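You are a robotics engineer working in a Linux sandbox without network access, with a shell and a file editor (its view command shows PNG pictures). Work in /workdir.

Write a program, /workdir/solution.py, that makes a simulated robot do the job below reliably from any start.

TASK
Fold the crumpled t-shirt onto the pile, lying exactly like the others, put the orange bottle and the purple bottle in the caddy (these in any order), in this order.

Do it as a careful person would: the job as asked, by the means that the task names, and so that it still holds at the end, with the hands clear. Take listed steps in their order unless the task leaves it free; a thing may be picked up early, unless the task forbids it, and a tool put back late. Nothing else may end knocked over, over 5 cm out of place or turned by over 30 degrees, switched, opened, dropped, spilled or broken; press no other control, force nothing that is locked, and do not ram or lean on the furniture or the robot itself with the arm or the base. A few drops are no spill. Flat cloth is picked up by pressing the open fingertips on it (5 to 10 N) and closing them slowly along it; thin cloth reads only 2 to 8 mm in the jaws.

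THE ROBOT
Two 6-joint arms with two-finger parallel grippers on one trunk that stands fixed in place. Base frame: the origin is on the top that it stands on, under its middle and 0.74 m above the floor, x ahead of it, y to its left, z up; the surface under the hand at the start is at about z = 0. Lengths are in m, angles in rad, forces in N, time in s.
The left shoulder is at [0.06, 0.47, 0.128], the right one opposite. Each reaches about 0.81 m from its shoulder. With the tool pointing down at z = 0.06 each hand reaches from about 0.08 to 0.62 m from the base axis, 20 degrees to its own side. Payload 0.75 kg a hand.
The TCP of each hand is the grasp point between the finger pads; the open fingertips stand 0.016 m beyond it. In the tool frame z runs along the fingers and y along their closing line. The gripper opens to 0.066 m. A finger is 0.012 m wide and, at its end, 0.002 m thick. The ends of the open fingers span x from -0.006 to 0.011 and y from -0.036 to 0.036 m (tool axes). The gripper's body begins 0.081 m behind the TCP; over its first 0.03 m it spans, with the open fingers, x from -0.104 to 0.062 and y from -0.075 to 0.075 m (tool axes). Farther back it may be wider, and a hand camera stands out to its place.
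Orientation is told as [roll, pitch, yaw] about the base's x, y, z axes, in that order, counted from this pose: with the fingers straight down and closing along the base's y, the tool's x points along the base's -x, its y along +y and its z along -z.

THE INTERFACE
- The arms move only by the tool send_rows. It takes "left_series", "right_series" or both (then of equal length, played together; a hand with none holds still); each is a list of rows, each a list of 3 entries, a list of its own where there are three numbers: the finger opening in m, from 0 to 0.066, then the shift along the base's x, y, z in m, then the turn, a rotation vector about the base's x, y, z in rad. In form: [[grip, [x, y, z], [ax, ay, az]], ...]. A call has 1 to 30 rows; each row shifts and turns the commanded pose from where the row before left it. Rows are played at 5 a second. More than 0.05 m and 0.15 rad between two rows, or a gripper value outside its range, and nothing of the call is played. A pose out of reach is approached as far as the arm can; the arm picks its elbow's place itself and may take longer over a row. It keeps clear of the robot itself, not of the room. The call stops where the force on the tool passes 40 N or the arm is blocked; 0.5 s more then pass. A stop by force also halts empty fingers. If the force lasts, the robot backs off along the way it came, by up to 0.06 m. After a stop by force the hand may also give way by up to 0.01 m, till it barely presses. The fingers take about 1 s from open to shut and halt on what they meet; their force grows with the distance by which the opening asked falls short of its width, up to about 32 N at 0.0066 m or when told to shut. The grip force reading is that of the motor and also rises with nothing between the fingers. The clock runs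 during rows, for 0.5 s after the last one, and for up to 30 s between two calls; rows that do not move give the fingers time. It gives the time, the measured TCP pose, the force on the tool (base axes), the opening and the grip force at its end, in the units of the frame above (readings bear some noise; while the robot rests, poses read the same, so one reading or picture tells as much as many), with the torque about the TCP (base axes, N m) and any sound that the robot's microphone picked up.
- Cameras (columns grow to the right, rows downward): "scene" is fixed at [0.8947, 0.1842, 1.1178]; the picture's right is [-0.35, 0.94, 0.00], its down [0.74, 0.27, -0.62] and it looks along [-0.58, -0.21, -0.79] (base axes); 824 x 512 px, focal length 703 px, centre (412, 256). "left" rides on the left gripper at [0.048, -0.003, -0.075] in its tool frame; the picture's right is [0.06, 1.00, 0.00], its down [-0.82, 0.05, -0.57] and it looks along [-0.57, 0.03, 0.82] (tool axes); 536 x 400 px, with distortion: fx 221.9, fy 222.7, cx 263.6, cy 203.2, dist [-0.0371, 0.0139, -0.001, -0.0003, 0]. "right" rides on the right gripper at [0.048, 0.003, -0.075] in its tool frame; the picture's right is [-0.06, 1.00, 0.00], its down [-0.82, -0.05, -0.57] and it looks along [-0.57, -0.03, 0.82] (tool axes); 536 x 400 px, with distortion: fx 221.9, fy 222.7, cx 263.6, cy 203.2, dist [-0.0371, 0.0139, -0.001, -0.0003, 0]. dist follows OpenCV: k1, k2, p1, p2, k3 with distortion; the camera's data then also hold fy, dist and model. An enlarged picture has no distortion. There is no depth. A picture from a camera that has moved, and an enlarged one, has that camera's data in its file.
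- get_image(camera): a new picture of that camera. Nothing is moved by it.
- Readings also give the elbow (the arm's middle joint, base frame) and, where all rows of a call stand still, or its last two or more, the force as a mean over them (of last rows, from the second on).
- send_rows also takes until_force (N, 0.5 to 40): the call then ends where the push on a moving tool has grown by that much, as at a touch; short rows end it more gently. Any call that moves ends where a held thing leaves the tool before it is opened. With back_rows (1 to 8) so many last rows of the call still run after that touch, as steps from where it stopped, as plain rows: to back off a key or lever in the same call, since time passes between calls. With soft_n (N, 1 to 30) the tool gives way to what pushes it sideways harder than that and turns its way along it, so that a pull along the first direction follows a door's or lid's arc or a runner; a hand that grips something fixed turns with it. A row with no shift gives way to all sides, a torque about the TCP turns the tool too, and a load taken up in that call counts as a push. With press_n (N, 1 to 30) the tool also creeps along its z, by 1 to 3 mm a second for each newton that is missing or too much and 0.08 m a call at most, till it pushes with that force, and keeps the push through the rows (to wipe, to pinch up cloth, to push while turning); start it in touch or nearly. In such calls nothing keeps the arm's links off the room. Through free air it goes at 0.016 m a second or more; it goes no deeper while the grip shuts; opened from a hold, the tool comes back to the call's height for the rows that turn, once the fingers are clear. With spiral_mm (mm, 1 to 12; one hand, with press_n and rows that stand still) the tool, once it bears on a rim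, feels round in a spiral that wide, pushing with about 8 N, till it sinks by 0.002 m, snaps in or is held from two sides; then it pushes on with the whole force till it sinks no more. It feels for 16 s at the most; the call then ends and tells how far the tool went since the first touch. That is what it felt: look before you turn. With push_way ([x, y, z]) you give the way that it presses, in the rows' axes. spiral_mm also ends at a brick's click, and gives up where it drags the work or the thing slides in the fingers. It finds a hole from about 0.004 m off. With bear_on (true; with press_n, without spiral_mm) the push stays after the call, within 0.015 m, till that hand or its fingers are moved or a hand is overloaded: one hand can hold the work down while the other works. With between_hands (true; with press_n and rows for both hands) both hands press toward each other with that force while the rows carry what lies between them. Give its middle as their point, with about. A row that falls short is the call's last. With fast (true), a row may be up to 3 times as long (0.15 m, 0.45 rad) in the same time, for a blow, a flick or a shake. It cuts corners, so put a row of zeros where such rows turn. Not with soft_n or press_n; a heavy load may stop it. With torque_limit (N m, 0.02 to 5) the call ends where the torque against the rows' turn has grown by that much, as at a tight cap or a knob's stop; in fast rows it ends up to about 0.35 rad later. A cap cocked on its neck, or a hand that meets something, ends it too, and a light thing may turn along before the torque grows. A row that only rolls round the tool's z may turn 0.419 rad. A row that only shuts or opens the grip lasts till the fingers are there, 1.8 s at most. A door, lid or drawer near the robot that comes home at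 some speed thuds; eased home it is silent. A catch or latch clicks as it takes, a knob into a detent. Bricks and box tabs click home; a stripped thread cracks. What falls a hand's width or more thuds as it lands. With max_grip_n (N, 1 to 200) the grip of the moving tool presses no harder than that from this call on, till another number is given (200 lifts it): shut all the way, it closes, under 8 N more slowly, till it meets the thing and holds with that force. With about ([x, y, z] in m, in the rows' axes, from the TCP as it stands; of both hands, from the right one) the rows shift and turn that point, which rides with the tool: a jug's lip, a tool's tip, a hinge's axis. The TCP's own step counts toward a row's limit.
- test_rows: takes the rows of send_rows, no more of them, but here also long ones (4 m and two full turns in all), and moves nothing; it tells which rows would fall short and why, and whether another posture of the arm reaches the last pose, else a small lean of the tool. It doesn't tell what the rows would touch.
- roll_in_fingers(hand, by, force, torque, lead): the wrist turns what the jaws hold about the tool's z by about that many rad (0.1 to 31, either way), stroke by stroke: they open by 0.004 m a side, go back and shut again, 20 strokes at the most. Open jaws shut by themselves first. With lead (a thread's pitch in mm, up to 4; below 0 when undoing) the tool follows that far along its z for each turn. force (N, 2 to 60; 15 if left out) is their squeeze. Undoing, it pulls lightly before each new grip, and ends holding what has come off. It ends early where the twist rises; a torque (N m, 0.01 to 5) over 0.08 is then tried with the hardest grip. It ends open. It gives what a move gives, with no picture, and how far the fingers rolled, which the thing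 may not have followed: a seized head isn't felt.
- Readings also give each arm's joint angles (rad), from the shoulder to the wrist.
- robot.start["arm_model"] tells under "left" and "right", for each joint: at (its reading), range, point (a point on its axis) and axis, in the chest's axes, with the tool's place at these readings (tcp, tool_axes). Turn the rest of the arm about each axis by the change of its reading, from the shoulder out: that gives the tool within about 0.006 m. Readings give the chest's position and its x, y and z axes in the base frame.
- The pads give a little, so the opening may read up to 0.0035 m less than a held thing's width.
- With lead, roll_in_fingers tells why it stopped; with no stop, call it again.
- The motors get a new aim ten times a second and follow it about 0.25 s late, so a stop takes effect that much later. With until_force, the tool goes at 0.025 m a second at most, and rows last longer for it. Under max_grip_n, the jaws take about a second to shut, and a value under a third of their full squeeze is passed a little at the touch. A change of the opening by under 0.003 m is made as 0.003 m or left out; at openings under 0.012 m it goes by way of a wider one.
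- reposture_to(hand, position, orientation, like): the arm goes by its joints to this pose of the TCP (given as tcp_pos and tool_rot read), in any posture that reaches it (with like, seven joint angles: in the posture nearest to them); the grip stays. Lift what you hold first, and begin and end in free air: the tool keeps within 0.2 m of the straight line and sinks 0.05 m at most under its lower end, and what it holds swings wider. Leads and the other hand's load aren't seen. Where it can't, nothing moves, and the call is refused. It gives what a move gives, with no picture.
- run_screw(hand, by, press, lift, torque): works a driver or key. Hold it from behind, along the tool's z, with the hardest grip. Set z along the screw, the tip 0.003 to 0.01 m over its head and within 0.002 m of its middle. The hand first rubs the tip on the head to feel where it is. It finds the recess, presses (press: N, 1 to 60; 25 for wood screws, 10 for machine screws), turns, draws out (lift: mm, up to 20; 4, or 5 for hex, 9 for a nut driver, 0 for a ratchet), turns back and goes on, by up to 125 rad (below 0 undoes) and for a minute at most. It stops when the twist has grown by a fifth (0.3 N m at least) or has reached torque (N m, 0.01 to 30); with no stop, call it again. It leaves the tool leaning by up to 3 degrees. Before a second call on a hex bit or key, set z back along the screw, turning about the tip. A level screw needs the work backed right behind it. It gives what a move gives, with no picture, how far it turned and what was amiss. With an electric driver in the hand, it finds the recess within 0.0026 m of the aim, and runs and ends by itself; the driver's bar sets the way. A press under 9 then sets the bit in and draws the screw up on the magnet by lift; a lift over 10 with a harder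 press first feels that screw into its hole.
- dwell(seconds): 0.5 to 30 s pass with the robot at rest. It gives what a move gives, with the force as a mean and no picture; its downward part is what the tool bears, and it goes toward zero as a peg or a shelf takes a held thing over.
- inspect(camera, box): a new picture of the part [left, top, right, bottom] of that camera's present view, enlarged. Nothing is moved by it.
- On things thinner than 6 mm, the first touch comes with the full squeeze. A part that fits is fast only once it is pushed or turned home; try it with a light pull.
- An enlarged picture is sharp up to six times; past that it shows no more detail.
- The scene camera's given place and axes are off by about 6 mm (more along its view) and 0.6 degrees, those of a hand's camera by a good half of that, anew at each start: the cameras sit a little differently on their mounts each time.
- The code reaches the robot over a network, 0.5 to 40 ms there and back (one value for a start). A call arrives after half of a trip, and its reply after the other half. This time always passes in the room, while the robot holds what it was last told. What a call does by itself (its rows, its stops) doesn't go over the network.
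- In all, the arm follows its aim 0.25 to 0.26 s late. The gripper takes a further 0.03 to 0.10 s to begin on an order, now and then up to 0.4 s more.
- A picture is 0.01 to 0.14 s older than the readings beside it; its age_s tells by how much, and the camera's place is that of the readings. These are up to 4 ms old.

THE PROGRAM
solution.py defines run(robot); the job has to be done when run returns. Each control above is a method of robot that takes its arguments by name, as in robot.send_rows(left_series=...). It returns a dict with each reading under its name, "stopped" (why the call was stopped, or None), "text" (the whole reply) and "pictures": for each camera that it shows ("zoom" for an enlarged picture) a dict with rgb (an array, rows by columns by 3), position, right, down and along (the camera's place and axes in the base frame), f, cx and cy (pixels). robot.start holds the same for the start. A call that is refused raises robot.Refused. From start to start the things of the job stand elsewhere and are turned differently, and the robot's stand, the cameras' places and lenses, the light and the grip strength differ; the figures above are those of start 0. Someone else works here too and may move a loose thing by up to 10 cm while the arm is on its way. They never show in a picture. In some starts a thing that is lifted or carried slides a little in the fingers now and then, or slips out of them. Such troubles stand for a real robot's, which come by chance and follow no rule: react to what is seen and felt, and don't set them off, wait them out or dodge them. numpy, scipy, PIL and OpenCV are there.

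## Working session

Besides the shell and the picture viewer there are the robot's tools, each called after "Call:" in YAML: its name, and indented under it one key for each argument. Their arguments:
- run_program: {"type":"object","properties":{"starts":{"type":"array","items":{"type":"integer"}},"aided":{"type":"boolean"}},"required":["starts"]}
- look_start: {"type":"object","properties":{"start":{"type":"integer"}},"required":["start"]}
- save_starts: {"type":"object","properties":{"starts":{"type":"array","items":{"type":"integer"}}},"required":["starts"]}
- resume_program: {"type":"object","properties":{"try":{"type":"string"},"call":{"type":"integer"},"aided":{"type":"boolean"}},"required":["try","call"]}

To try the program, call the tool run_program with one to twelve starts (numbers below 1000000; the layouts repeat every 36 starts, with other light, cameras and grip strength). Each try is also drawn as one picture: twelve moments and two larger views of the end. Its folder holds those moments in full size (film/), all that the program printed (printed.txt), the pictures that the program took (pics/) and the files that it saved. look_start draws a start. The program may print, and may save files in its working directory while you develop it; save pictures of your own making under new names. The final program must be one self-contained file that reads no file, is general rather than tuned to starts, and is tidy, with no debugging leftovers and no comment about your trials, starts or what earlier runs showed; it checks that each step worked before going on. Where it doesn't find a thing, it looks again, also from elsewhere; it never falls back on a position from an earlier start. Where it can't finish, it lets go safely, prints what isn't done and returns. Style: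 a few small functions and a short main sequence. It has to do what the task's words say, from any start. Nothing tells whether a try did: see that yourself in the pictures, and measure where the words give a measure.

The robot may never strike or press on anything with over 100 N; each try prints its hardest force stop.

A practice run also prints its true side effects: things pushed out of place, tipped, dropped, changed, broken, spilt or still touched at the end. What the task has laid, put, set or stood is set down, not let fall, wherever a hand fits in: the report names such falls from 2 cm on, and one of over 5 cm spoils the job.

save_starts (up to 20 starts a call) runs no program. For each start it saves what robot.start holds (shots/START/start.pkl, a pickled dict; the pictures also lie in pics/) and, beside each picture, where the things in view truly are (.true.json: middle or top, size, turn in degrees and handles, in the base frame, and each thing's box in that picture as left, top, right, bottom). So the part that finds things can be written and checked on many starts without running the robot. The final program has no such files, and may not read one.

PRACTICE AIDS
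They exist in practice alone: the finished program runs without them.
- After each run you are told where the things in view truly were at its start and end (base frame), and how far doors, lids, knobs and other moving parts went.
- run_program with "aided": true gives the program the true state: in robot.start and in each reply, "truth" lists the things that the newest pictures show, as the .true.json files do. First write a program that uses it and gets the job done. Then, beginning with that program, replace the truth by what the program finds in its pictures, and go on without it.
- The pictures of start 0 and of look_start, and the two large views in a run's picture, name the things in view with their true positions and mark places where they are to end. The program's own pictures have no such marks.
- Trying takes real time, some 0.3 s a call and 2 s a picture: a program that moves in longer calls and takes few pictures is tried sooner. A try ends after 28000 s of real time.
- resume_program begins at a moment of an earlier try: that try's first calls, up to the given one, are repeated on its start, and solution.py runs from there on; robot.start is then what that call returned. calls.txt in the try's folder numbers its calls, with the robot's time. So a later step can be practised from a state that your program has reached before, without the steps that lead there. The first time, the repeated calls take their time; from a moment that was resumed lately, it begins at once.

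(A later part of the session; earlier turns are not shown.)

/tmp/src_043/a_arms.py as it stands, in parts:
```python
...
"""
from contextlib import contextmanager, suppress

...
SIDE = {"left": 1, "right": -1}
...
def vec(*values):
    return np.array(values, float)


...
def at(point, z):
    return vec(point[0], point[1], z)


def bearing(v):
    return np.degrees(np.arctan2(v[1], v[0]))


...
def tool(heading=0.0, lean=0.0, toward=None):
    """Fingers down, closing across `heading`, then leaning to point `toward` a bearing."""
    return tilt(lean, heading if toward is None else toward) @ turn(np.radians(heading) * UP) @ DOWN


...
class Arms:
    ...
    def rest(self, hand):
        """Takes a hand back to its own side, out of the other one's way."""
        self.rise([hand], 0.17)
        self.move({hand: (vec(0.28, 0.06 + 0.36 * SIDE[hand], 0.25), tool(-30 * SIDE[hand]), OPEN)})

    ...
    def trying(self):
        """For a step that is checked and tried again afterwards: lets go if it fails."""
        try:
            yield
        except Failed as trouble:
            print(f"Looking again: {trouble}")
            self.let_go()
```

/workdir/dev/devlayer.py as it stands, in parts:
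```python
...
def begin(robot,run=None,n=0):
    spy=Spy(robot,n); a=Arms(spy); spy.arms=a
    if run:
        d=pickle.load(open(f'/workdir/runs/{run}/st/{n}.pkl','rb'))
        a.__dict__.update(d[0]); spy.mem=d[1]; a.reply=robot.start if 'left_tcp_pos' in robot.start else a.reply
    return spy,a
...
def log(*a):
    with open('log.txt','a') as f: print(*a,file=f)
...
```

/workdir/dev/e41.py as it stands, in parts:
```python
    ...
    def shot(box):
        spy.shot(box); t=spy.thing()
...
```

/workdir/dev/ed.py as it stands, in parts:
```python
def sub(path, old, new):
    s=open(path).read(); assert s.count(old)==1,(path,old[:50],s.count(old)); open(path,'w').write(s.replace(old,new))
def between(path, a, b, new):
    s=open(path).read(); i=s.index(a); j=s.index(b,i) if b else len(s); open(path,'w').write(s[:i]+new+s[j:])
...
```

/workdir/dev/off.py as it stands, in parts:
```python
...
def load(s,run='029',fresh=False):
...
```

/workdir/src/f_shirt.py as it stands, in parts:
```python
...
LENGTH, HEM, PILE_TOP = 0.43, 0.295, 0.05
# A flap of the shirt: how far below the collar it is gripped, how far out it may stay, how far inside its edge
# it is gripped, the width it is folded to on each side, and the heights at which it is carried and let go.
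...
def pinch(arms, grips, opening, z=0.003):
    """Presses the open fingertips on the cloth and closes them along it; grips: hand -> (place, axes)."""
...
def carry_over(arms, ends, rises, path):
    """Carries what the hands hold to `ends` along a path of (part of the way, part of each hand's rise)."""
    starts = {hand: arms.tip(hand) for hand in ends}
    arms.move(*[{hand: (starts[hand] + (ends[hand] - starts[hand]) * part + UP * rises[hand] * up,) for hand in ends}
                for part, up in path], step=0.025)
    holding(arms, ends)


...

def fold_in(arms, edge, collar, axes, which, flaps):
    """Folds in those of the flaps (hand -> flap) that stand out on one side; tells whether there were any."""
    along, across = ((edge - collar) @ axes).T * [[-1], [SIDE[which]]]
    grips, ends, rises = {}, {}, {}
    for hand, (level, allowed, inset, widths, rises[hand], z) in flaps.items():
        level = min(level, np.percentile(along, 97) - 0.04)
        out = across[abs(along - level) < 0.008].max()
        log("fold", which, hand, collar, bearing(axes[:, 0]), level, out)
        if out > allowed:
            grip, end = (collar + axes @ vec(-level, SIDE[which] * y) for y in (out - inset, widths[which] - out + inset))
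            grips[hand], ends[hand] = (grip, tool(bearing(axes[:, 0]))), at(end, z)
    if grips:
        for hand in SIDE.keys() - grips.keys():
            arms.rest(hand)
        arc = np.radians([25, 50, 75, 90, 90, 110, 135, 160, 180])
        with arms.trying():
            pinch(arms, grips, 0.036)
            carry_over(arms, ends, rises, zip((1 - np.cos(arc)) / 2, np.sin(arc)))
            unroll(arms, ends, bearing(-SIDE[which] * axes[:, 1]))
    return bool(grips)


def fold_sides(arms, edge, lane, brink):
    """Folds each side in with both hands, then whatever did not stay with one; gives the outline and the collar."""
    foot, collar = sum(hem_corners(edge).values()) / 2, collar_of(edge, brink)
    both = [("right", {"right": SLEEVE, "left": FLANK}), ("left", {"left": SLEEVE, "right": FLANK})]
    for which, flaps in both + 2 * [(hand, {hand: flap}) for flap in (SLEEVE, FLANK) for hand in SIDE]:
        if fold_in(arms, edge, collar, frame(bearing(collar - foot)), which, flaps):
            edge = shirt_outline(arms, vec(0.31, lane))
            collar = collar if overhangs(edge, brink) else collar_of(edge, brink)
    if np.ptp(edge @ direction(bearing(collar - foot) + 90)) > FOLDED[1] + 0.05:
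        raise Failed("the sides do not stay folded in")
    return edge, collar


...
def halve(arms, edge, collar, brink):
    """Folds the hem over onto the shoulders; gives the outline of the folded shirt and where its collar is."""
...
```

```bash
cd /workdir; for s in 16 72 74 77 82; do echo "== $s"; grep -n 'fold \|Looking\|pinch\|unroll\|Not done' runs/048_start$s/log.txt | sed 's/np.float64//g; s/ w=[0-9]*//' | awk '/^[0-9]+:fold /{f=1} f' | head -34 | cut -c1-170; done
```

```text
== 16
67:fold right right [0.531 0.042] 2.073150472897999 0.125 0.2458932471028224
68:fold right left [0.531 0.042] 2.073150472897999 0.372 0.15490306803741594
69:[91] fold_in.pinch:840 t=126.0 | l [ 167 -115   16] F[-1 10 -1] g0.0351 | r [ 414 -194   13] F[0 0 2] g0.0362 
70:[92] fold_in.pinch:841 t=126.9 | l [ 165 -120    4] F[ 1 -6  7] g0.0352 | r [ 415 -197    5] F[1 0 2] g0.0362 
71:[93] fold_in.pinch:842 t=129.4 | l [ 165 -122    3] F[ 0 -2 12] g0.0019 | r [ 416 -193    1] F[1 1 9] g0.0025 
73:[95] fold_in.unroll:859 t=134.7 | l [161  -3  15] F[ 1  0 -3] g0.0159 | r [405  46  25] F[-6 -8  0] g0.0154 
74:[96] fold_in.unroll:860 t=136.6 | l [159  40  42] F[ 2 -8 -1] g0.0597 | r [403  94  33] F[-3 -3 -1] g0.06 
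75:[97] fold_in.unroll:861 t=137.7 | l [158  54 131] F[ 1  0 -2] g0.0597 | r [407 110 131] F[ 1  1 -3] g0.06 
79:fold left left [0.526 0.033] 0.9177028091232567 0.125 0.2449228139223959
80:fold left right [0.526 0.033] 0.9177028091232567 0.372 0.15687461229600308
81:[104] fold_in.pinch:840 t=146.3 | l [401 262  19] F[ 1 -1  1] g0.0362 | r [155 174  18] F[0 1 2] g0.0349 
82:[105] fold_in.pinch:841 t=147.2 | l [396 265   5] F[ 0 -1  2] g0.0362 | r [153 179   9] F[2 0 7] g0.0349 
83:[106] fold_in.pinch:842 t=149.1 | l [398 261   1] F[-1 -2  9] g0.0025 | r [152 180   2] F[1 2 8] g0.0 
84:[107] pinch.rise:185 t=149.8 | r [151 176  17] F[ 3 10  0] g0.0 
85:[108] fold_in.pinch:840 t=151.3 | r [151 178  32] F[ 0 -5  0] g0.0364 
86:[109] fold_in.pinch:841 t=152.7 | r [150 178   9] F[-1 -2  3] g0.0363 
87:[110] fold_in.pinch:842 t=154.4 | r [150 179   2] F[0 0 3] g0.0 
88:[111] pinch.rise:185 t=155.5 | r [151 174  16] F[ 1  3 -3] g0.0 
89:[112] fold_in.pinch:840 t=157.0 | r [154 180  43] F[1 0 1] g0.0363 
90:[113] fold_in.pinch:841 t=158.6 | r [152 179   9] F[-1 -5  9] g0.0362 
91:[114] fold_in.pinch:842 t=160.9 | r [153 181   3] F[ 1  3 12] g0.0 
92:[115] pinch.rise:185 t=162.0 | r [150 172   7] F[ 0  1 -2] g0.0 
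93:Looking again: the cloth can't be pinched up
101:fold left left [0.51  0.038] 1.6326916625807604 0.125 0.23549580438662754
103:[127] fold_in.pinch:840 t=178.6 | l [379 257  24] F[1 0 2] g0.0358 
104:[128] fold_in.pinch:841 t=179.8 | l [379 258   2] F[ 1 -1  3] g0.0358 
105:[129] fold_in.pinch:842 t=181.5 | l [380 254   1] F[ 0 -2 10] g0.0029 
107:[131] fold_in.unroll:859 t=186.5 | l [384  36  27] F[-3  5  0] g0.0158 
108:[132] fold_in.unroll:860 t=188.4 | l [388 -15  44] F[-4  5  0] g0.0604 
109:[133] fold_in.unroll:861 t=189.6 | l [385 -26 130] F[ 0  2 -1] g0.0604 
114:fold right right [0.508 0.043] 2.3233750496107852 0.125 0.08030862666380316
115:fold left left [0.508 0.043] 2.3233750496107852 0.372 0.180512583699033
117:[142] fold_in.pinch:840 t=201.0 | l [131 199  22] F[1 0 2] g0.0357 
118:[143] fold_in.pinch:841 t=202.2 | l [129 199   4] F[-1 -1  6] g0.0355 
== 72
52:fold right right [0.529 0.087] 2.8494743382447156 0.125 0.19533284763922382
53:fold right left [0.529 0.087] 2.8494743382447156 0.372 0.15503883904575125
54:[74] fold_in.pinch:840 t=109.3 | l [165 -81  19] F[-1 -1  1] g0.0352 | r [ 416 -101   20] F[0 0 1] g0.0349 
55:[75] fold_in.pinch:841 t=110.4 | l [163 -79   1] F[ 1 -5 10] g0.0354 | r [ 413 -102    4] F[2 1 6] g0.0349 
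56:[76] fold_in.pinch:842 t=112.3 | l [164 -79   1] F[1 0 6] g0.0024 | r [413 -97   4] F[ 3  4 10] g0.0034 
58:[78] fold_in.unroll:859 t=117.0 | l [159  35  20] F[ 1 -5 -1] g0.0163 | r [406  41  30] F[ 0 -2  0] g0.0163 
59:[79] fold_in.unroll:860 t=119.0 | l [157  83  38] F[ 2 -7 -2] g0.06 | r [404  85  38] F[-4 -6  0] g0.0601 
60:[80] fold_in.unroll:861 t=120.2 | l [157  92 130] F[ 0  0 -3] g0.06 | r [404 103 124] F[ 0  0 -2] g0.0601 
65:fold left left [0.52 0.08] 1.9840486851433832 0.125 0.24029004170197227
66:fold left right [0.52 0.08] 1.9840486851433832 0.372 0.14314738877848265
67:[88] fold_in.pinch:840 t=130.0 | l [389 303  17] F[0 0 3] g0.0364 | r [141 199  13] F[ 0 -8  0] g0.0364 
68:[89] fold_in.pinch:841 t=131.0 | l [387 304   5] F[0 0 1] g0.0364 | r [142 209  12] F[1 5 9] g0.0362 
69:[90] fold_in.pinch:842 t=133.7 | l [386 301   2] F[0 0 7] g0.0024 | r [143 209   3] F[ 0 -1  7] g0.0 
70:[91] pinch.rise:185 t=134.5 | r [143 203  10] F[ 1 12 -1] g0.0 
71:[92] fold_in.pinch:840 t=136.2 | r [145 205  40] F[1 0 0] g0.0362 
72:[93] fold_in.pinch:841 t=137.8 | r [142 206  11] F[-1  0  7] g0.036 
73:[94] fold_in.pinch:842 t=139.5 | r [142 205   2] F[-1 -1  4] g0.0 
74:[95] pinch.rise:185 t=140.6 | r [143 202  17] F[ 1  9 -2] g0.0 
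75:[96] fold_in.pinch:840 t=142.3 | r [141 203  34] F[-2 -8 -1] g0.0355 
76:[97] fold_in.pinch:841 t=143.6 | r [144 205  12] F[0 0 6] g0.0354 
77:[98] fold_in.pinch:842 t=146.4 | r [147 207   4] F[ 0 -4 10] g0.0 
78:[99] pinch.rise:185 t=147.6 | r [147 198   4] F[ 1  4 -2] g0.0 
79:Looking again: the cloth can't be pinched up
87:fold left left [0.51  0.082] 2.3014290901246732 0.125 0.22903969048837872
89:[111] fold_in.pinch:840 t=163.8 | l [376 294  19] F[0 0 2] g0.0362 
90:[112] fold_in.pinch:841 t=164.8 | l [377 294   3] F[ 0 -1  2] g0.0362 
91:[113] fold_in.pinch:842 t=167.1 | l [378 290   2] F[ 1 -2  8] g0.0025 
93:[115] fold_in.unroll:859 t=172.2 | l [382  86  26] F[-3  3  0] g0.0156 
94:[116] fold_in.unroll:860 t=174.4 | l [386  35  44] F[-4  4  0] g0.06 
95:[117] fold_in.unroll:861 t=175.5 | l [391  23 125] F[ 1  0 -2] g0.06 
100:fold right right [0.507 0.088] 3.1344953745776825 0.125 0.06760109437028855
101:fold left left [0.507 0.088] 3.1344953745776825 0.372 0.18103113995305997
103:[126] fold_in.pinch:840 t=187.4 | l [128 243  22] F[-1  0  2] g0.0355 
104:[127] fold_in.pinch:841 t=188.5 | l [128 241   2] F[ 1 -1  3] g0.0355 
== 74
65:fold right right [ 0.515 -0.014] -5.446619969902392 0.125 0.20148386146019498
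66:fold right left [ 0.515 -0.014] -5.446619969902392 0.372 0.1554322594520849
67:[89] fold_in.pinch:840 t=136.3 | l [ 134 -128   16] F[0 0 2] g0.035 | r [ 371 -190   23] F[2 1 2] g0.0363 
68:[90] fold_in.pinch:841 t=137.5 | l [ 133 -127    4] F[ 0 -7 10] g0.0352 | r [ 374 -190    4] F[0 0 5] g0.0361 
69:[91] fold_in.pinch:842 t=139.6 | l [ 133 -128    3] F[ 1 -6 11] g0.0022 | r [ 374 -189    4] F[ 0  1 10] g0.0026 
71:[93] fold_in.unroll:859 t=144.5 | l [141 -12  21] F[ 1 -7 -1] g0.0161 | r [387 -39  23] F[2 2 1] g0.0156 
72:[94] fold_in.unroll:860 t=146.7 | l [145  34  38] F[ 0 -8 -1] g0.0603 | r [389  13  45] F[-5 -6 -1] g0.0601 
73:[95] fold_in.unroll:861 t=147.8 | l [148  46 130] F[ 1 -1 -2] g0.0603 | r [395  23 142] F[-6 -6 -2] g0.0601 
77:fold left left [ 0.507 -0.026] -7.158435289872223 0.125 0.2468827987734333
78:fold left right [ 0.507 -0.026] -7.158435289872223 0.372 0.1477610102487325
79:[102] fold_in.pinch:840 t=157.1 | l [413 222  18] F[ 0 -1  1] g0.0363 | r [155 158  10] F[ 0 -6  0] g0.0361 
80:[103] fold_in.pinch:841 t=158.0 | l [411 221   5] F[ 0 -2  2] g0.0363 | r [156 164   9] F[2 8 9] g0.0359 
81:[104] fold_in.pinch:842 t=160.4 | l [410 218   1] F[ 0 -1  7] g0.0024 | r [157 165   4] F[ 1  5 10] g0.0 
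82:[105] pinch.rise:185 t=161.1 | r [156 161  19] F[ 2 12 -1] g0.0 
83:[106] fold_in.pinch:840 t=162.7 | r [158 161  37] F[1 1 2] g0.0356 
84:[107] fold_in.pinch:841 t=164.2 | r [156 161   9] F[ 0 -3  7] g0.0356 
85:[108] fold_in.pinch:842 t=165.9 | r [155 162   4] F[1 3 7] g0.0 
86:[109] pinch.rise:185 t=167.1 | r [153 156  13] F[ 0  4 -3] g0.0 
87:[110] fold_in.pinch:840 t=168.7 | r [155 164  40] F[0 2 2] g0.0354 
88:[111] fold_in.pinch:841 t=170.2 | r [156 162   9] F[ 0  6 11] g0.0354 
89:[112] fold_in.pinch:842 t=171.9 | r [156 160   4] F[0 0 6] g0.0 
90:[113] pinch.rise:185 t=173.1 | r [157 153  12] F[-1  0 -3] g0.0 
91:Looking again: the cloth can't be pinched up
99:fold left left [ 0.497 -0.019] -6.370717425578573 0.125 0.23935256467270638
101:[125] fold_in.pinch:840 t=189.4 | l [398 218  22] F[0 1 1] g0.0356 
102:[126] fold_in.pinch:841 t=190.6 | l [397 220   3] F[0 0 2] g0.0356 
103:[127] fold_in.pinch:842 t=192.5 | l [399 216   2] F[ 0 -1  9] g0.0026 
105:[129] fold_in.unroll:859 t=197.6 | l [372  -7  26] F[-4  8 -1] g0.0156 
106:[130] fold_in.unroll:860 t=199.6 | l [366 -56  43] F[-4  5 -1] g0.0598 
107:[131] fold_in.unroll:861 t=200.7 | l [367 -69 132] F[-2  4 -1] g0.0598 
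111:fold right right [ 0.496 -0.015] -5.834789193361674 0.125 0.07032717873553032
112:fold left left [ 0.496 -0.015] -5.834789193361674 0.372 0.1854502678252125
114:[139] fold_in.pinch:840 t=211.5 | l [143 199  20] F[ 0 -2  1] g0.0356 
115:[140] fold_in.pinch:841 t=212.6 | l [144 199   3] F[1 0 2] g0.0356 
== 77
53:fold right right [0.523 0.023] -1.4452293667986682 0.125 0.2420766373230926
54:fold right left [0.523 0.023] -1.4452293667986682 0.372 0.15861237182294954
55:[75] fold_in.pinch:840 t=110.6 | l [ 149 -118   16] F[0 3 1] g0.0362 | r [ 390 -201   20] F[0 0 2] g0.0365 
56:[76] fold_in.pinch:841 t=111.8 | l [ 148 -120    4] F[ 1 -6  9] g0.0365 | r [ 392 -205    4] F[1 0 1] g0.0365 
57:[77] fold_in.pinch:842 t=113.7 | l [ 149 -122    3] F[ 1 -5  9] g0.0027 | r [ 394 -201    0] F[ 0  3 10] g0.0024 
59:[79] fold_in.unroll:859 t=119.1 | l [150   3  18] F[ 0 -4 -2] g0.0157 | r [397  29  21] F[ 1 -1 -1] g0.0165 
60:[80] fold_in.unroll:860 t=121.0 | l [153  48  39] F[ 2 -8  0] g0.0599 | r [400  84  49] F[-6 -7 -1] g0.0599 
61:[81] fold_in.unroll:861 t=122.2 | l [153  62 130] F[ 0 -1 -2] g0.0599 | r [400  93 120] F[ 6  8 -1] g0.0599 
66:fold left left [0.511 0.009] -3.374382334051551 0.125 0.24849530979255025
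67:fold left right [0.511 0.009] -3.374382334051551 0.372 0.14381861716886313
68:[89] fold_in.pinch:840 t=131.7 | l [400 252  17] F[0 0 2] g0.0348 | r [148 171  19] F[0 0 2] g0.0348 
69:[90] fold_in.pinch:841 t=132.7 | l [401 253   5] F[1 0 3] g0.0348 | r [148 171   7] F[ 0  6 12] g0.0346 
70:[91] fold_in.pinch:842 t=135.4 | l [401 251  -1] F[ 0 -1  9] g0.0019 | r [148 172   1] F[ 1  5 11] g0.0 
71:[92] pinch.rise:185 t=136.2 | r [147 165  13] F[ 1 12 -1] g0.0 
72:[93] fold_in.pinch:840 t=137.7 | r [151 170  39] F[0 1 2] g0.0365 
73:[94] fold_in.pinch:841 t=139.3 | r [148 169   7] F[-1 -9  6] g0.0362 
74:[95] fold_in.pinch:842 t=141.0 | r [147 168   1] F[0 0 6] g0.0 
75:[96] pinch.rise:185 t=142.2 | r [146 165  17] F[ 1 11 -1] g0.0 
76:[97] fold_in.pinch:840 t=143.7 | r [146 169  38] F[1 1 1] g0.0365 
77:[98] fold_in.pinch:841 t=145.2 | r [147 168   7] F[-1 -8  7] g0.0362 
78:[99] fold_in.pinch:842 t=147.0 | r [150 169   2] F[-1 -9  4] g0.0 
79:[100] pinch.rise:185 t=148.1 | r [150 164  13] F[ 0  3 -2] g0.0 
80:Looking again: the cloth can't be pinched up
88:fold left left [0.502 0.02 ] -1.93213712038893 0.125 0.23415595531227226
90:[112] fold_in.pinch:840 t=165.2 | l [384 244  20] F[1 0 2] g0.0351 
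91:[113] fold_in.pinch:841 t=166.3 | l [386 247   4] F[0 0 1] g0.0351 
92:[114] fold_in.pinch:842 t=168.2 | l [387 244  -1] F[ 0 -1 11] g0.0024 
94:[116] fold_in.unroll:859 t=173.4 | l [376  29  25] F[-4  6 -1] g0.0162 
95:[117] fold_in.unroll:860 t=175.5 | l [376 -23  47] F[-4  5 -1] g0.0605 
96:[118] fold_in.unroll:861 t=176.7 | l [377 -32 131] F[-2  2 -2] g0.0605 
100:fold right right [0.501 0.023] -1.5219938363950154 0.125 0.08218596911336294
101:fold left left [0.501 0.023] -1.5219938363950154 0.372 0.14703747949274876
103:[126] fold_in.pinch:840 t=187.6 | l [133 175  23] F[1 0 1] g0.0362 
104:[127] fold_in.pinch:841 t=188.7 | l [134 172   4] F[0 1 5] g0.0359 
== 82
52:fold right right [0.523 0.07 ] 0.6510594461382072 0.125 0.2085206229447896
53:fold right left [0.523 0.07 ] 0.6510594461382072 0.372 0.15986467726607803
54:[74] fold_in.pinch:840 t=108.2 | l [154 -88  18] F[ 0 -1  1] g0.0363 | r [ 402 -127   14] F[0 0 1] g0.0357 
55:[75] fold_in.pinch:841 t=109.2 | l [153 -86   1] F[ 1 -6  7] g0.0365 | r [ 401 -130    6] F[1 0 2] g0.0357 
56:[76] fold_in.pinch:842 t=110.9 | l [153 -86   1] F[1 0 5] g0.0022 | r [ 400 -127    3] F[-2 -1  9] g0.0025 
58:[78] fold_in.unroll:859 t=120.4 | l [151  36  20] F[ 1 -5 -1] g0.0162 | r [398  37  18] F[3 5 0] g0.0164 
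59:[79] fold_in.unroll:860 t=122.7 | l [149  84  37] F[ 0 -8 -1] g0.0595 | r [396  90  52] F[-5 -8 -1] g0.0603 
60:[80] fold_in.unroll:861 t=123.8 | l [152  96 131] F[ 0  0 -2] g0.0595 | r [402 102 118] F[ 1  1 -3] g0.0603 
65:fold left left [0.511 0.056] -1.2046399232007663 0.125 0.24356998522170303
66:fold left right [0.511 0.056] -1.2046399232007663 0.372 0.13633668283164155
67:[88] fold_in.pinch:840 t=133.3 | l [398 291  21] F[0 0 2] g0.0349 | r [137 192  14] F[-1  0  2] g0.035 
68:[89] fold_in.pinch:841 t=134.5 | l [391 291   3] F[1 0 3] g0.0349 | r [139 199  12] F[-1  3 11] g0.0346 
69:[90] fold_in.pinch:842 t=136.8 | l [392 285   2] F[ 2 -2  9] g0.0028 | r [144 197   5] F[1 2 8] g0.0 
70:[91] pinch.rise:185 t=137.8 | r [145 191  14] F[ 2 12 -2] g0.0 
71:[92] fold_in.pinch:840 t=139.4 | r [144 196  37] F[ 0 -1  2] g0.0356 
72:[93] fold_in.pinch:841 t=141.1 | r [143 196  12] F[ 0 -7 10] g0.0353 
73:[94] fold_in.pinch:842 t=142.9 | r [142 193   5] F[ 0 -4  4] g0.0 
74:[95] pinch.rise:185 t=144.2 | r [140 189  16] F[ 1 11 -2] g0.0 
75:[96] fold_in.pinch:840 t=145.8 | r [140 199  41] F[0 2 2] g0.036 
76:[97] fold_in.pinch:841 t=147.3 | r [142 194  13] F[ 1  1 10] g0.0357 
77:[98] fold_in.pinch:842 t=149.0 | r [143 193   6] F[0 0 6] g0.0 
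78:[99] pinch.rise:185 t=150.2 | r [143 186  13] F[ 0  6 -2] g0.0 
79:Looking again: the cloth can't be pinched up
87:fold left left [0.504 0.064] -0.1360948298596305 0.125 0.23371905879452654
89:[111] fold_in.pinch:840 t=166.5 | l [381 286  22] F[1 0 2] g0.0365 
90:[112] fold_in.pinch:841 t=167.6 | l [379 285   4] F[ 0 -1  1] g0.0364 
91:[113] fold_in.pinch:842 t=169.5 | l [381 281   2] F[ 1 -1  8] g0.0024 
93:[115] fold_in.unroll:859 t=174.6 | l [376  70  25] F[-3  4  0] g0.0164 
94:[116] fold_in.unroll:860 t=176.8 | l [380  16  45] F[-4  4  0] g0.0599 
95:[117] fold_in.unroll:861 t=177.9 | l [380   5 124] F[ 1  0 -2] g0.0598 
100:fold right right [0.502 0.069] 0.5469595970835271 0.125 0.07986986784701183
101:fold left left [0.502 0.069] 0.5469595970835271 0.372 0.14062127739346575
103:[126] fold_in.pinch:840 t=189.7 | l [130 200  21] F[ 0 -1  2] g0.0365 
104:[127] fold_in.pinch:841 t=190.8 | l [129 198   4] F[ 1 -1  2] g0.0365 
```

```bash
cd /workdir; cat dev/mont.py; for s in 101 13 15 18 86 92 97 16 72 74 77 82; do echo "== $s $(ls runs/048_start$s/top*.png | xargs -n1 basename | tr '\n' ' ')"; grep -A4 'fold left right' runs/048_start$s/log.txt | sed 's/np.float64//g; s/ w=[0-9]*//' | grep 'pinch:842' | head -1 | cut -c1-170; done
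```

```text
import sys, cv2, numpy as np
def mont(ims,out,cols=3,w=536,labels=None):
    t=[]
    for i,im in enumerate(ims):
        lab=labels[i] if labels else ''
        if isinstance(im,str): lab=lab or '/'.join(im.split('/')[1:2]+im.split('/')[-1:]); im=cv2.imread(im)
        im=cv2.resize(im,(w,int(round(im.shape[0]*w/im.shape[1]))),interpolation=cv2.INTER_AREA)
        cv2.putText(im,lab,(4,im.shape[0]-6),0,0.45,(0,0,255),1); t.append(im)
    rows=[]
    for k in range(0,len(t),cols):
        r=t[k:k+cols]; h=max(i.shape[0] for i in r)
        r=[np.pad(i,((0,h-i.shape[0]),(0,0),(0,0))) for i in r]+[np.zeros((h,w,3),np.uint8)]*(cols-len(r))
        rows.append(np.hstack(r))
    cv2.imwrite(out,np.vstack(rows))
if __name__=='__main__':
    mont(sys.argv[3:],'/workdir/view/m.png',int(sys.argv[1]),int(sys.argv[2]))
== 101 top062.png top076.png top090.png top104.png top118.png top130.png 
[107] fold_in.pinch:842 t=153.3 | l [392 208   4] F[-2  1  9] g0.003 | r [145 173   1] F[ 0 -4  6] g0.0018 
== 13 top045.png top059.png top073.png top087.png top100.png top112.png 
[90] fold_in.pinch:842 t=133.1 | l [389 260   2] F[-1  0  9] g0.0022 | r [146 165  10] F[-1 -2  7] g0.0019 
== 15 top063.png top077.png top091.png top104.png top118.png top130.png 
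[107] fold_in.pinch:842 t=146.2 | l [405 249   2] F[ 1 -2  8] g0.0023 | r [157 170   1] F[0 3 7] g0.0019 
== 18 top046.png top060.png top074.png top088.png top102.png top114.png 
[91] fold_in.pinch:842 t=128.8 | l [396 267   1] F[ 0 -2  7] g0.0025 | r [146 181   1] F[0 6 9] g0.0016 
== 86 top045.png top059.png top073.png top087.png top100.png top112.png 
[90] fold_in.pinch:842 t=128.9 | l [398 217   2] F[ 1 -1 10] g0.0029 | r [149 168   4] F[0 4 7] g0.0018 
== 92 top046.png top060.png top074.png top088.png top101.png top113.png 
[91] fold_in.pinch:842 t=125.1 | l [406 254   2] F[ 0 -1  8] g0.0025 | r [157 176   4] F[ 0  5 10] g0.0019 
== 97 top063.png top077.png top091.png top105.png top119.png top131.png 
[108] fold_in.pinch:842 t=148.3 | l [387 225   5] F[-1 -1  9] g0.0029 | r [142 169   4] F[0 2 9] g0.0022 
== 16 top062.png top076.png top090.png top103.png top125.png top140.png top155.png top176.png top198.png top220.png 
[106] fold_in.pinch:842 t=149.1 | l [398 261   1] F[-1 -2  9] g0.0025 | r [152 180   2] F[1 2 8] g0.0 
== 72 top045.png top059.png top073.png top087.png top109.png top124.png top139.png top160.png top177.png top195.png 
[90] fold_in.pinch:842 t=133.7 | l [386 301   2] F[0 0 7] g0.0024 | r [143 209   3] F[ 0 -1  7] g0.0 
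== 74 top046.png top060.png top074.png top088.png top101.png top123.png top137.png top152.png top164.png 
[104] fold_in.pinch:842 t=160.4 | l [410 218   1] F[ 0 -1  7] g0.0024 | r [157 165   4] F[ 1  5 10] g0.0 
== 77 top046.png top060.png top074.png top088.png top110.png top124.png top139.png top161.png 
[91] fold_in.pinch:842 t=135.4 | l [401 251  -1] F[ 0 -1  9] g0.0019 | r [148 172   1] F[ 1  5 11] g0.0 
== 82 top045.png top059.png top073.png top087.png top109.png top124.png top139.png top151.png 
[90] fold_in.pinch:842 t=136.8 | l [392 285   2] F[ 2 -2  9] g0.0028 | r [144 197   5] F[1 2 8] g0.0 
```

View /workdir/start0/pics/000_scene.png

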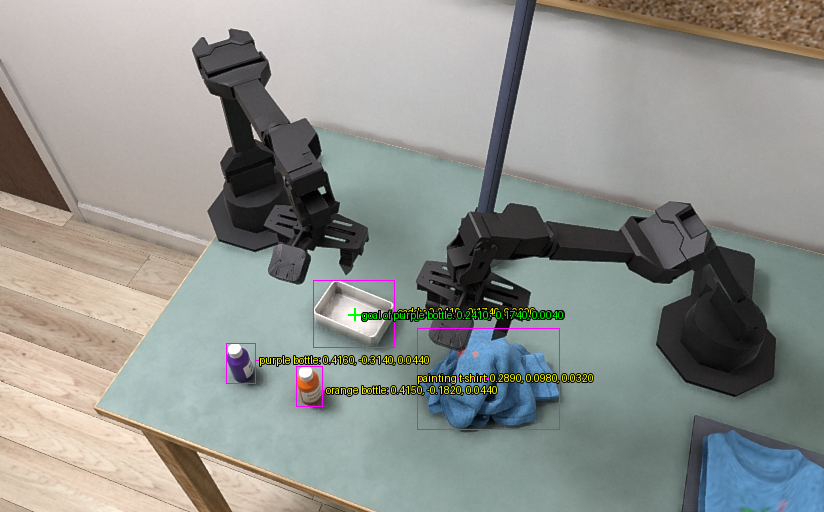

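```bash
cd /workdir; r=runs/048_start; python3 dev/mont.py 4 380 ${r}101/top{076,090,104,118}.png ${r}13/top{059,073,087,100}.png ${r}77/top{074,088,110,139}.png ${r}82/top{073,087,109,139}.png
```

```text
(no output)
```

View /workdir/view/m.png

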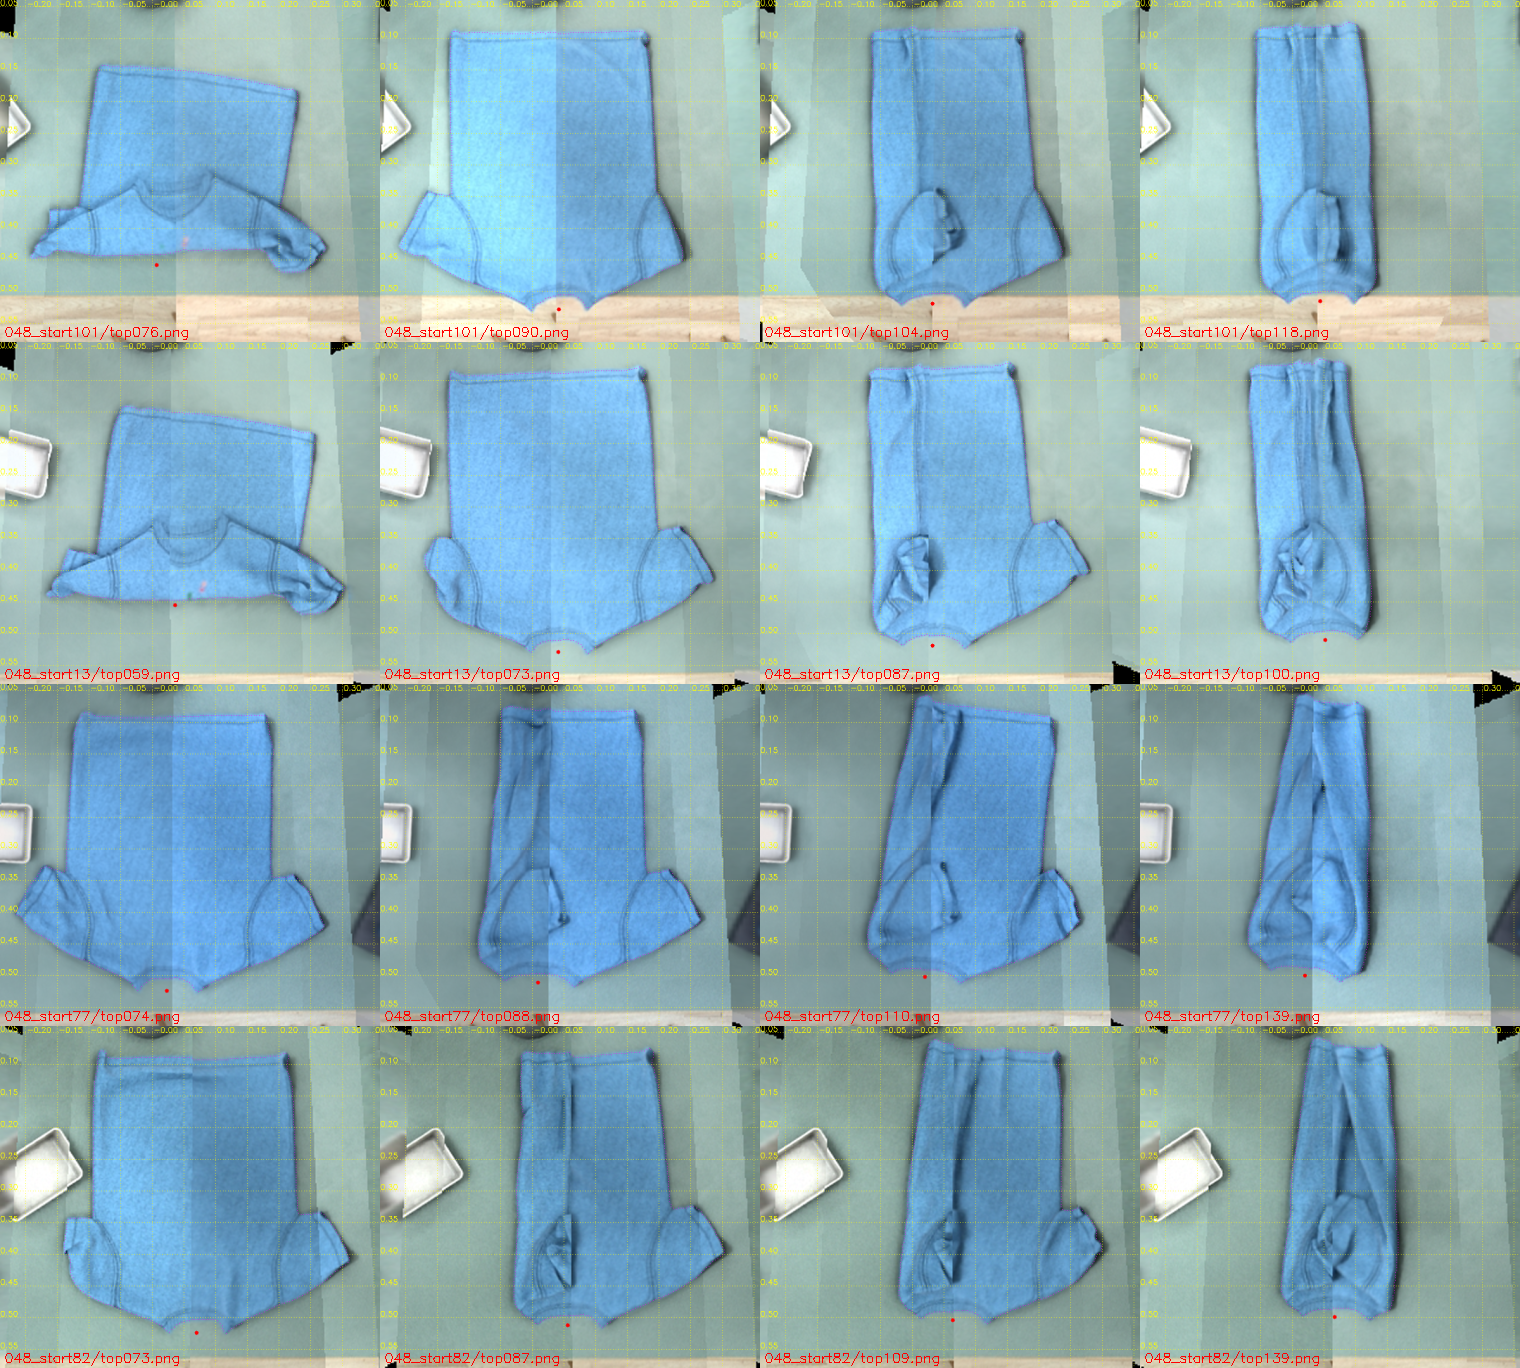

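```bash
cd /workdir; cp -r src /tmp/src_048; cat dev/e47.py; cat dev/ed.py; grep -n "fold right right" -B3 runs/048_start82/log.txt | cut -c1-200; grep -n '^\[7[0-4]\]' runs/048_start82/log.txt | cut -c1-150; sed -n 70,76p runs/048_start82/calls.txt | cut -c1-100
```

```text
def fold_side(arms, edge, collar, axes, near):
    side, far = SIDE[near], "left" if near == "right" else "right"
    along, across = ((edge - collar) @ axes).T
    hem = np.percentile(along, 3)
    outward = bearing(axes[:, 1] * side)
    grips, ends, rises = {}, {}, {near: 0.09, far: 0.04}
    for hand, line, inset, width, z in ((near, -0.125, 0.012, 0.225, 0.026), (far, hem + 0.06, 0.007, 0.2, 0.015)):
        out = (side * across[abs(along - line) < 0.008]).max() - inset
        grips[hand], ends[hand] = collar + axes @ vec(line, side * out), at(collar + axes @ vec(line, side * (width - out)), z)
    aims = {near: tool(bearing(axes[:, 0])), far: tool(bearing(axes[:, 0]))}
    log("fold", near, grips, ends)
    pinch(arms, {hand: (grips[hand], aims[hand]) for hand in SIDE}, 0.036)
    starts = {hand: arms.tip(hand) for hand in SIDE}
    arms.move(*[{hand: (starts[hand] + (ends[hand] + 0.008 * UP - starts[hand]) * (1 - np.cos(angle)) / 2 + UP * np.sin(angle) * rises[hand],) for hand in SIDE}
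                for angle in np.radians([25, 50, 75, 90, 90, 110, 135, 160, 180])], step=0.025)
    holding(arms)
    arms.robot.shot((300,250,620,512))
    ahead = at(direction(outward + 180), 0)
    ax = tilt(22, outward + 180) @ arms.aim[near]
    arms.move({hand: (ends[hand],) for hand in ends}, dict.fromkeys(ends, (None, None, 0.016)))
    arms.move({near: (ends[near] + ahead * 0.02 + UP * 0.014, ax, 0.06), far: (ends[far] + UP * 0.008 + ahead * 0.012, None, 0.04)},
              {near: (ends[near] + ahead * 0.05 + UP * 0.02,), far: (ends[far] + ahead * 0.035 + UP * 0.02,)}, step=0.01)
    arms.move({hand: (ends[hand] + ahead * 0.06 + UP * 0.11,) for hand in SIDE})
def run(robot):
    spy,arms=begin(robot,'043_start74',74); sc=spy.mem['scene']
    edge=np.load('/workdir/runs/043_start74/edge074.npy')
    foot, collar = sum(hem_corners(edge).values()) / 2, collar_of(edge, sc.brink)
    for near in ("right","left"):
        fold_side(arms, edge, collar, frame(bearing(collar - foot)), near)
        edge = shirt_outline(arms, vec(0.31, sc.lane))
        collar = collar if overhangs(edge, sc.brink) else collar_of(edge, sc.brink)

def sub(path, old, new):
    s=open(path).read(); assert s.count(old)==1,(path,old[:50],s.count(old)); open(path,'w').write(s.replace(old,new))
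def between(path, a, b, new):
    s=open(path).read(); i=s.index(a); j=s.index(b,i) if b else len(s); open(path,'w').write(s[:i]+new+s[j:])
c,d,e,f,g='src/c_finding.py','src/d_board.py','src/e_bottles.py','src/f_shirt.py','src/g_job.py'
49-[71] shirt_outline.look:422 t=104.1 w=986 | l [312 223 289] F[-2  3 -3] g0.0657 | r [307 -97 289] F[-2 -5 -4] g0.0637 
50-   truth [[0.074, -0.083, 0.013], [0.08, 0.219, 0.006], [0.4, 0.303, 0.014], [0.387, -0.116, 0.001]] neck [0.498, 0.075, 0.004] top 0.028 corners [[0.443, -0.117, 0.008], [0.403, 0.314, 0.004], [0.
51-flat? {'left': array([0.086, 0.214]), 'right': array([ 0.08 , -0.084])} [0.523 0.07 ] 0.46 0.298
52:fold right right [0.523 0.07 ] 0.6510594461382072 0.125 0.2085206229447896
--
97-[119] shirt_outline.look:422 t=182.0 w=1903 | l [313 299 309] F[ 4 -2  1] g0.0659 | r [ 311 -180  293] F[-3 -2 -3] g0.0659 
98-[122] shirt_outline.look:422 t=183.2 w=1907 | l [306 228 289] F[-2  2 -2] g0.0659 | r [307 -97 291] F[-4 -4 -4] g0.0659 
99-   truth [[0.071, 0.099, 0.011], [0.067, 0.199, 0.017], [0.374, 0.044, 0.031], [0.384, 0.027, 0.01]] neck [0.483, 0.073, 0.004] top 0.045 corners [[0.479, 0.158, 0.01], [0.073, 0.218, 0.008], [0.05
100:fold right right [0.502 0.069] 0.5469595970835271 0.125 0.07986986784701183
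--
111-[134] shirt_outline.look:422 t=203.3 w=2004 | l [310 302 301] F[-3  1 -4] g0.0659 | r [ 309 -179  290] F[-3 -2 -4] g0.0659 
112-[137] shirt_outline.look:422 t=204.5 w=2008 | l [309 224 288] F[-3  3 -3] g0.0659 | r [308 -95 288] F[-4 -5 -5] g0.0659 
113-   truth [[0.067, 0.104, 0.01], [0.076, 0.082, 0.013], [0.367, 0.047, 0.029], [0.38, 0.029, 0.01]] neck [0.48, 0.072, 0.004] top 0.044 corners [[0.479, 0.156, 0.011], [0.065, 0.153, 0.01], [0.055,
114:fold right right [0.499 0.067] 0.2754585972006655 0.372 0.04724464652032995
115-fold left left [0.499 0.067] 0.2754585972006655 0.125 0.09963827037606987
116:fold right right [0.499 0.067] 0.2754585972006655 0.125 0.07643661788722109
117-fold left left [0.499 0.067] 0.2754585972006655 0.372 0.08880185816814064
118:fold right right [0.499 0.067] 0.2754585972006655 0.372 0.04724464652032995
49:[71] shirt_outline.look:422 t=104.1 w=986 | l [312 223 289] F[-2  3 -3] g0.0657 | r [307 -97 289] F[-2 -5 -4] g0.0637 
54:[74] fold_in.pinch:840 t=108.2 w=998 | l [154 -88  18] F[ 0 -1  1] g0.0363 | r [ 402 -127   14] F[0 0 1] g0.0357 
70 103.0 s get_image
71 104.1 s send_rows
72 104.1 s get_image
73 104.2 s get_image
74 108.2 s send_rows
75 109.2 s send_rows
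76 110.9 s send_rows
```

```bash
cd /workdir; cat > /tmp/ed1.py <<'E'
exec(open('dev/ed.py').read())
between(f,'# A flap of the shirt','PAUSE =','''# A flap of the shirt: how far below the collar and how far inside its edge it is gripped, how far out it may stay,
# the width it is folded to, the heights at which it is carried and let go, and the hand's turn and lean.
Flap = namedtuple("Flap", "level inset allowed width rise z turn lean")
SLEEVE = Flap(0.125, 0.012, 0.125, 0.225, 0.09, 0.03, 0, 0)
FLANK = Flap(0.41, 0.014, 0.105, 0.18, 0.04, 0.02, 90, 22)
''')
sub('src/a_arms.py','from contextlib','from collections import namedtuple\nfrom contextlib')
between(f,'def fold_in','def fold_sides','''def fold_in(arms, edge, collar, axes, which, flaps):
    """Folds in those of the flaps (hand -> flap) that stand out on one side; tells whether there were any."""
    along, across = ((edge - collar) @ axes).T * [[-1], [SIDE[which]]]
    grips, ends = {}, {}
    for hand, flap in flaps.items():
        level = min(flap.level, np.percentile(along, 97) - 0.02, collar[0] - 0.112)
        out = across[abs(along - level) < 0.008].max() - flap.inset
        log("fold", which, hand, collar, bearing(axes[:, 0]), level, out)
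        if out + flap.inset > flap.allowed:
            grip, end = (collar + axes @ vec(-level, SIDE[which] * y) for y in (out, flap.width - out))
            grips[hand] = grip, tool(bearing(axes[:, 0]) - SIDE[hand] * flap.turn, flap.lean)
            ends[hand] = at(end, flap.z)
    if grips:
        for hand in SIDE.keys() - grips.keys():
            arms.rest(hand)
        arc = np.radians([25, 50, 75, 90, 90, 110, 135, 160, 180])
        with arms.trying():
            pinch(arms, grips, 0.036)
            carry_over(arms, ends, {hand: flaps[hand].rise for hand in ends}, zip((1 - np.cos(arc)) / 2, np.sin(arc)))
            unroll(arms, ends, bearing(-SIDE[which] * axes[:, 1]))
    return bool(grips)


''')
E
python3 /tmp/ed1.py; cat > dev/e49.py <<'E'
def run(robot):
    spy,arms=begin(robot,'043_start74',74); sc=spy.mem['scene']
    edge=np.load('/workdir/runs/043_start74/edge074.npy')
    global unroll
    _u=unroll
    def unroll(arms,ends,toward):
        arms.robot.shot((300,250,620,512)); _u(arms,ends,toward)
    edge,collar=fold_sides(arms,edge,sc.lane,sc.brink)
    halve(arms,edge,collar,sc.brink)
E
./mk2.sh dev/hooks.py dev/e49.py
```

```text
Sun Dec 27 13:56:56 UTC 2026
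```

Call:
resume_program:
  try: "043_start74"
  call: 74
  aided: true

```text
start 74: the program ran to its end; ended at 180 s after 41 calls; force stops 0; side effects: none; picture: runs/049_start74/film.png
truly, at the start (base frame, m): painting t-shirt middle [0.261, 0.126, 0.032], its own corners (two of the hem, then the upper outer ends) [[0.34, 0.133, 0.001], [0.268, 0.122, 0.001], [0.207, 0.223, 0.001], [0.319, 0.051, 0.001]], the middle of its top edge [0.175, 0.145, 0.005], 21% lying open; orange bottle middle [0.436, -0.185, 0.044], turned 84.0 degrees; paint caddy top [0.263, -0.24, 0.004], turned -50.0 degrees; purple bottle middle [0.408, -0.296, 0.044], turned 133.0 degrees; caddy middle [0.263, -0.24, 0.02], turned -50.0 degrees
truly, at the end (base frame, m): painting t-shirt middle [0.39, 0.032, 0.018], its own corners (two of the hem, then the upper outer ends) [[0.44, -0.032, 0.022], [0.431, 0.091, 0.028], [0.425, -0.017, 0.03], [0.443, -0.02, 0.013]], the middle of its top edge [0.516, 0.033, 0.002], 25% lying open; orange bottle middle [0.492, -0.354, 0.044], turned 84.0 degrees; paint caddy top [0.263, -0.24, 0.004], turned -50.0 degrees; purple bottle middle [0.408, -0.296, 0.044], turned 133.0 degrees; caddy middle [0.263, -0.24, 0.02], turned -50.0 degrees; folded t-shirt middle [0.313, 0.516, 0.039], turned 101.0 degrees; folded t-shirt middle [0.304, 0.507, 0.018], turned 99.0 degrees; shirt board middle [0.31, 0.513, 0.004], turned 100.0 degrees
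```

```bash
cd /workdir; d=runs/049_start74; grep 'fold \|pinch:8..\|Look\|truth' $d/log.txt | cut -c1-170; ls $d/pics | grep zoom | tr '\n' ' '; python3 dev/mont.py 3 480 $d/pics/*zoom*.png $d/top*.png
```

```text
fold right right [0.526 0.019] -1.3108877101448015 0.125 0.17583412100629148
fold right left [0.526 0.019] -1.3108877101448015 0.41 0.13834226946497202
[75] fold_in.pinch:842 t=108.4 w=10 | l [ 114 -111   15] F[0 0 1] g0.0354 | r [ 397 -153   20] F[1 0 2] g0.0363 
[76] fold_in.pinch:843 t=109.6 w=17 | l [ 113 -111    7] F[ 0 -1  2] g0.0354 | r [ 397 -154    5] F[0 2 3] g0.0363 
[77] fold_in.pinch:844 t=115.7 w=90 | l [ 113 -114    6] F[0 2 9] g0.0066 | r [ 397 -151    4] F[2 1 9] g0.0033 
   truth own [[0.106, -0.034, 0.008], [0.096, 0.186, 0.003], [0.422, 0.258, 0.014], [0.421, -0.047, 0.013]] neck [0.502, 0.015, 0.002] top 0.048 corners [[0.415, 0.267, 0
   truth [[0.103, -0.028, 0.012], [0.096, 0.186, 0.003], [0.422, 0.258, 0.014], [0.427, -0.035, 0.025]] neck [0.502, 0.015, 0.002] top 0.057 corners [[0.415, 0.267, 0.011
fold left left [0.518 0.003] -3.468229387503022 0.125 0.24035514516737705
fold left right [0.518 0.003] -3.468229387503022 0.40600002 0.13908275041384835
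[89] fold_in.pinch:842 t=138.1 w=243 | l [410 247  21] F[0 0 2] g0.0352 | r [121 167  17] F[0 2 2] g0.0359 
[90] fold_in.pinch:843 t=139.4 w=250 | l [407 252   3] F[ 1 -1  3] g0.0352 | r [121 168   7] F[ 0  2 10] g0.0359 
[91] fold_in.pinch:844 t=145.6 w=290 | l [407 249   3] F[-1 -1  8] g0.002 | r [121 169   7] F[0 5 9] g0.0081 
   truth own [[0.095, -0.047, 0.014], [0.094, 0.081, 0.002], [0.407, 0.01, 0.034], [0.422, -0.018, 0.018]] neck [0.49, 0.04, 0.002] top 0.05 corners [[0.488, -0.039, 0.00
   truth [[0.096, -0.047, 0.014], [0.095, 0.077, 0.004], [0.388, -0.023, 0.048], [0.423, -0.022, 0.016]] neck [0.49, 0.04, 0.002] top 0.05 corners [[0.488, -0.039, 0.006]
fold left left [0.503 0.038] 1.2453640346501096 0.125 0.06287361533000572
fold right right [0.503 0.038] 1.2453640346501096 0.125 0.0714368071798281
fold left left [0.503 0.038] 1.2453640346501096 0.39100003 0.03448854385543059
fold right right [0.503 0.038] 1.2453640346501096 0.39100003 0.05165840001140515
fold left left [0.503 0.038] 1.2453640346501096 0.125 0.06287361533000572
fold right right [0.503 0.038] 1.2453640346501096 0.125 0.0714368071798281
fold left left [0.503 0.038] 1.2453640346501096 0.39100003 0.03448854385543059
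fold right right [0.503 0.038] 1.2453640346501096 0.39100003 0.05165840001140515
[104] halve.pinch:842 t=162.3 w=390 | l [111  81  23] F[0 0 2] g0.04 | r [111 -44  25] F[0 1 3] g0.0405 
[105] halve.pinch:843 t=163.5 w=399 | l [109  83   8] F[ 0 -1  2] g0.04 | r [109 -46   7] F[0 1 2] g0.0405 
[106] halve.pinch:844 t=169.6 w=445 | l [108  83   4] F[0 0 5] g0.0026 | r [106 -47   6] F[-2  0  2] g0.0033 
   truth [[0.44, -0.032, 0.022], [0.431, 0.091, 0.028], [0.425, -0.017, 0.03], [0.443, -0.02, 0.013]] neck [0.516, 0.033, 0.002] top 0.071 corners [[0.534, 0.085, 0.002],
098_zoom.json 098_zoom.png 115_zoom.json 115_zoom.png 
```

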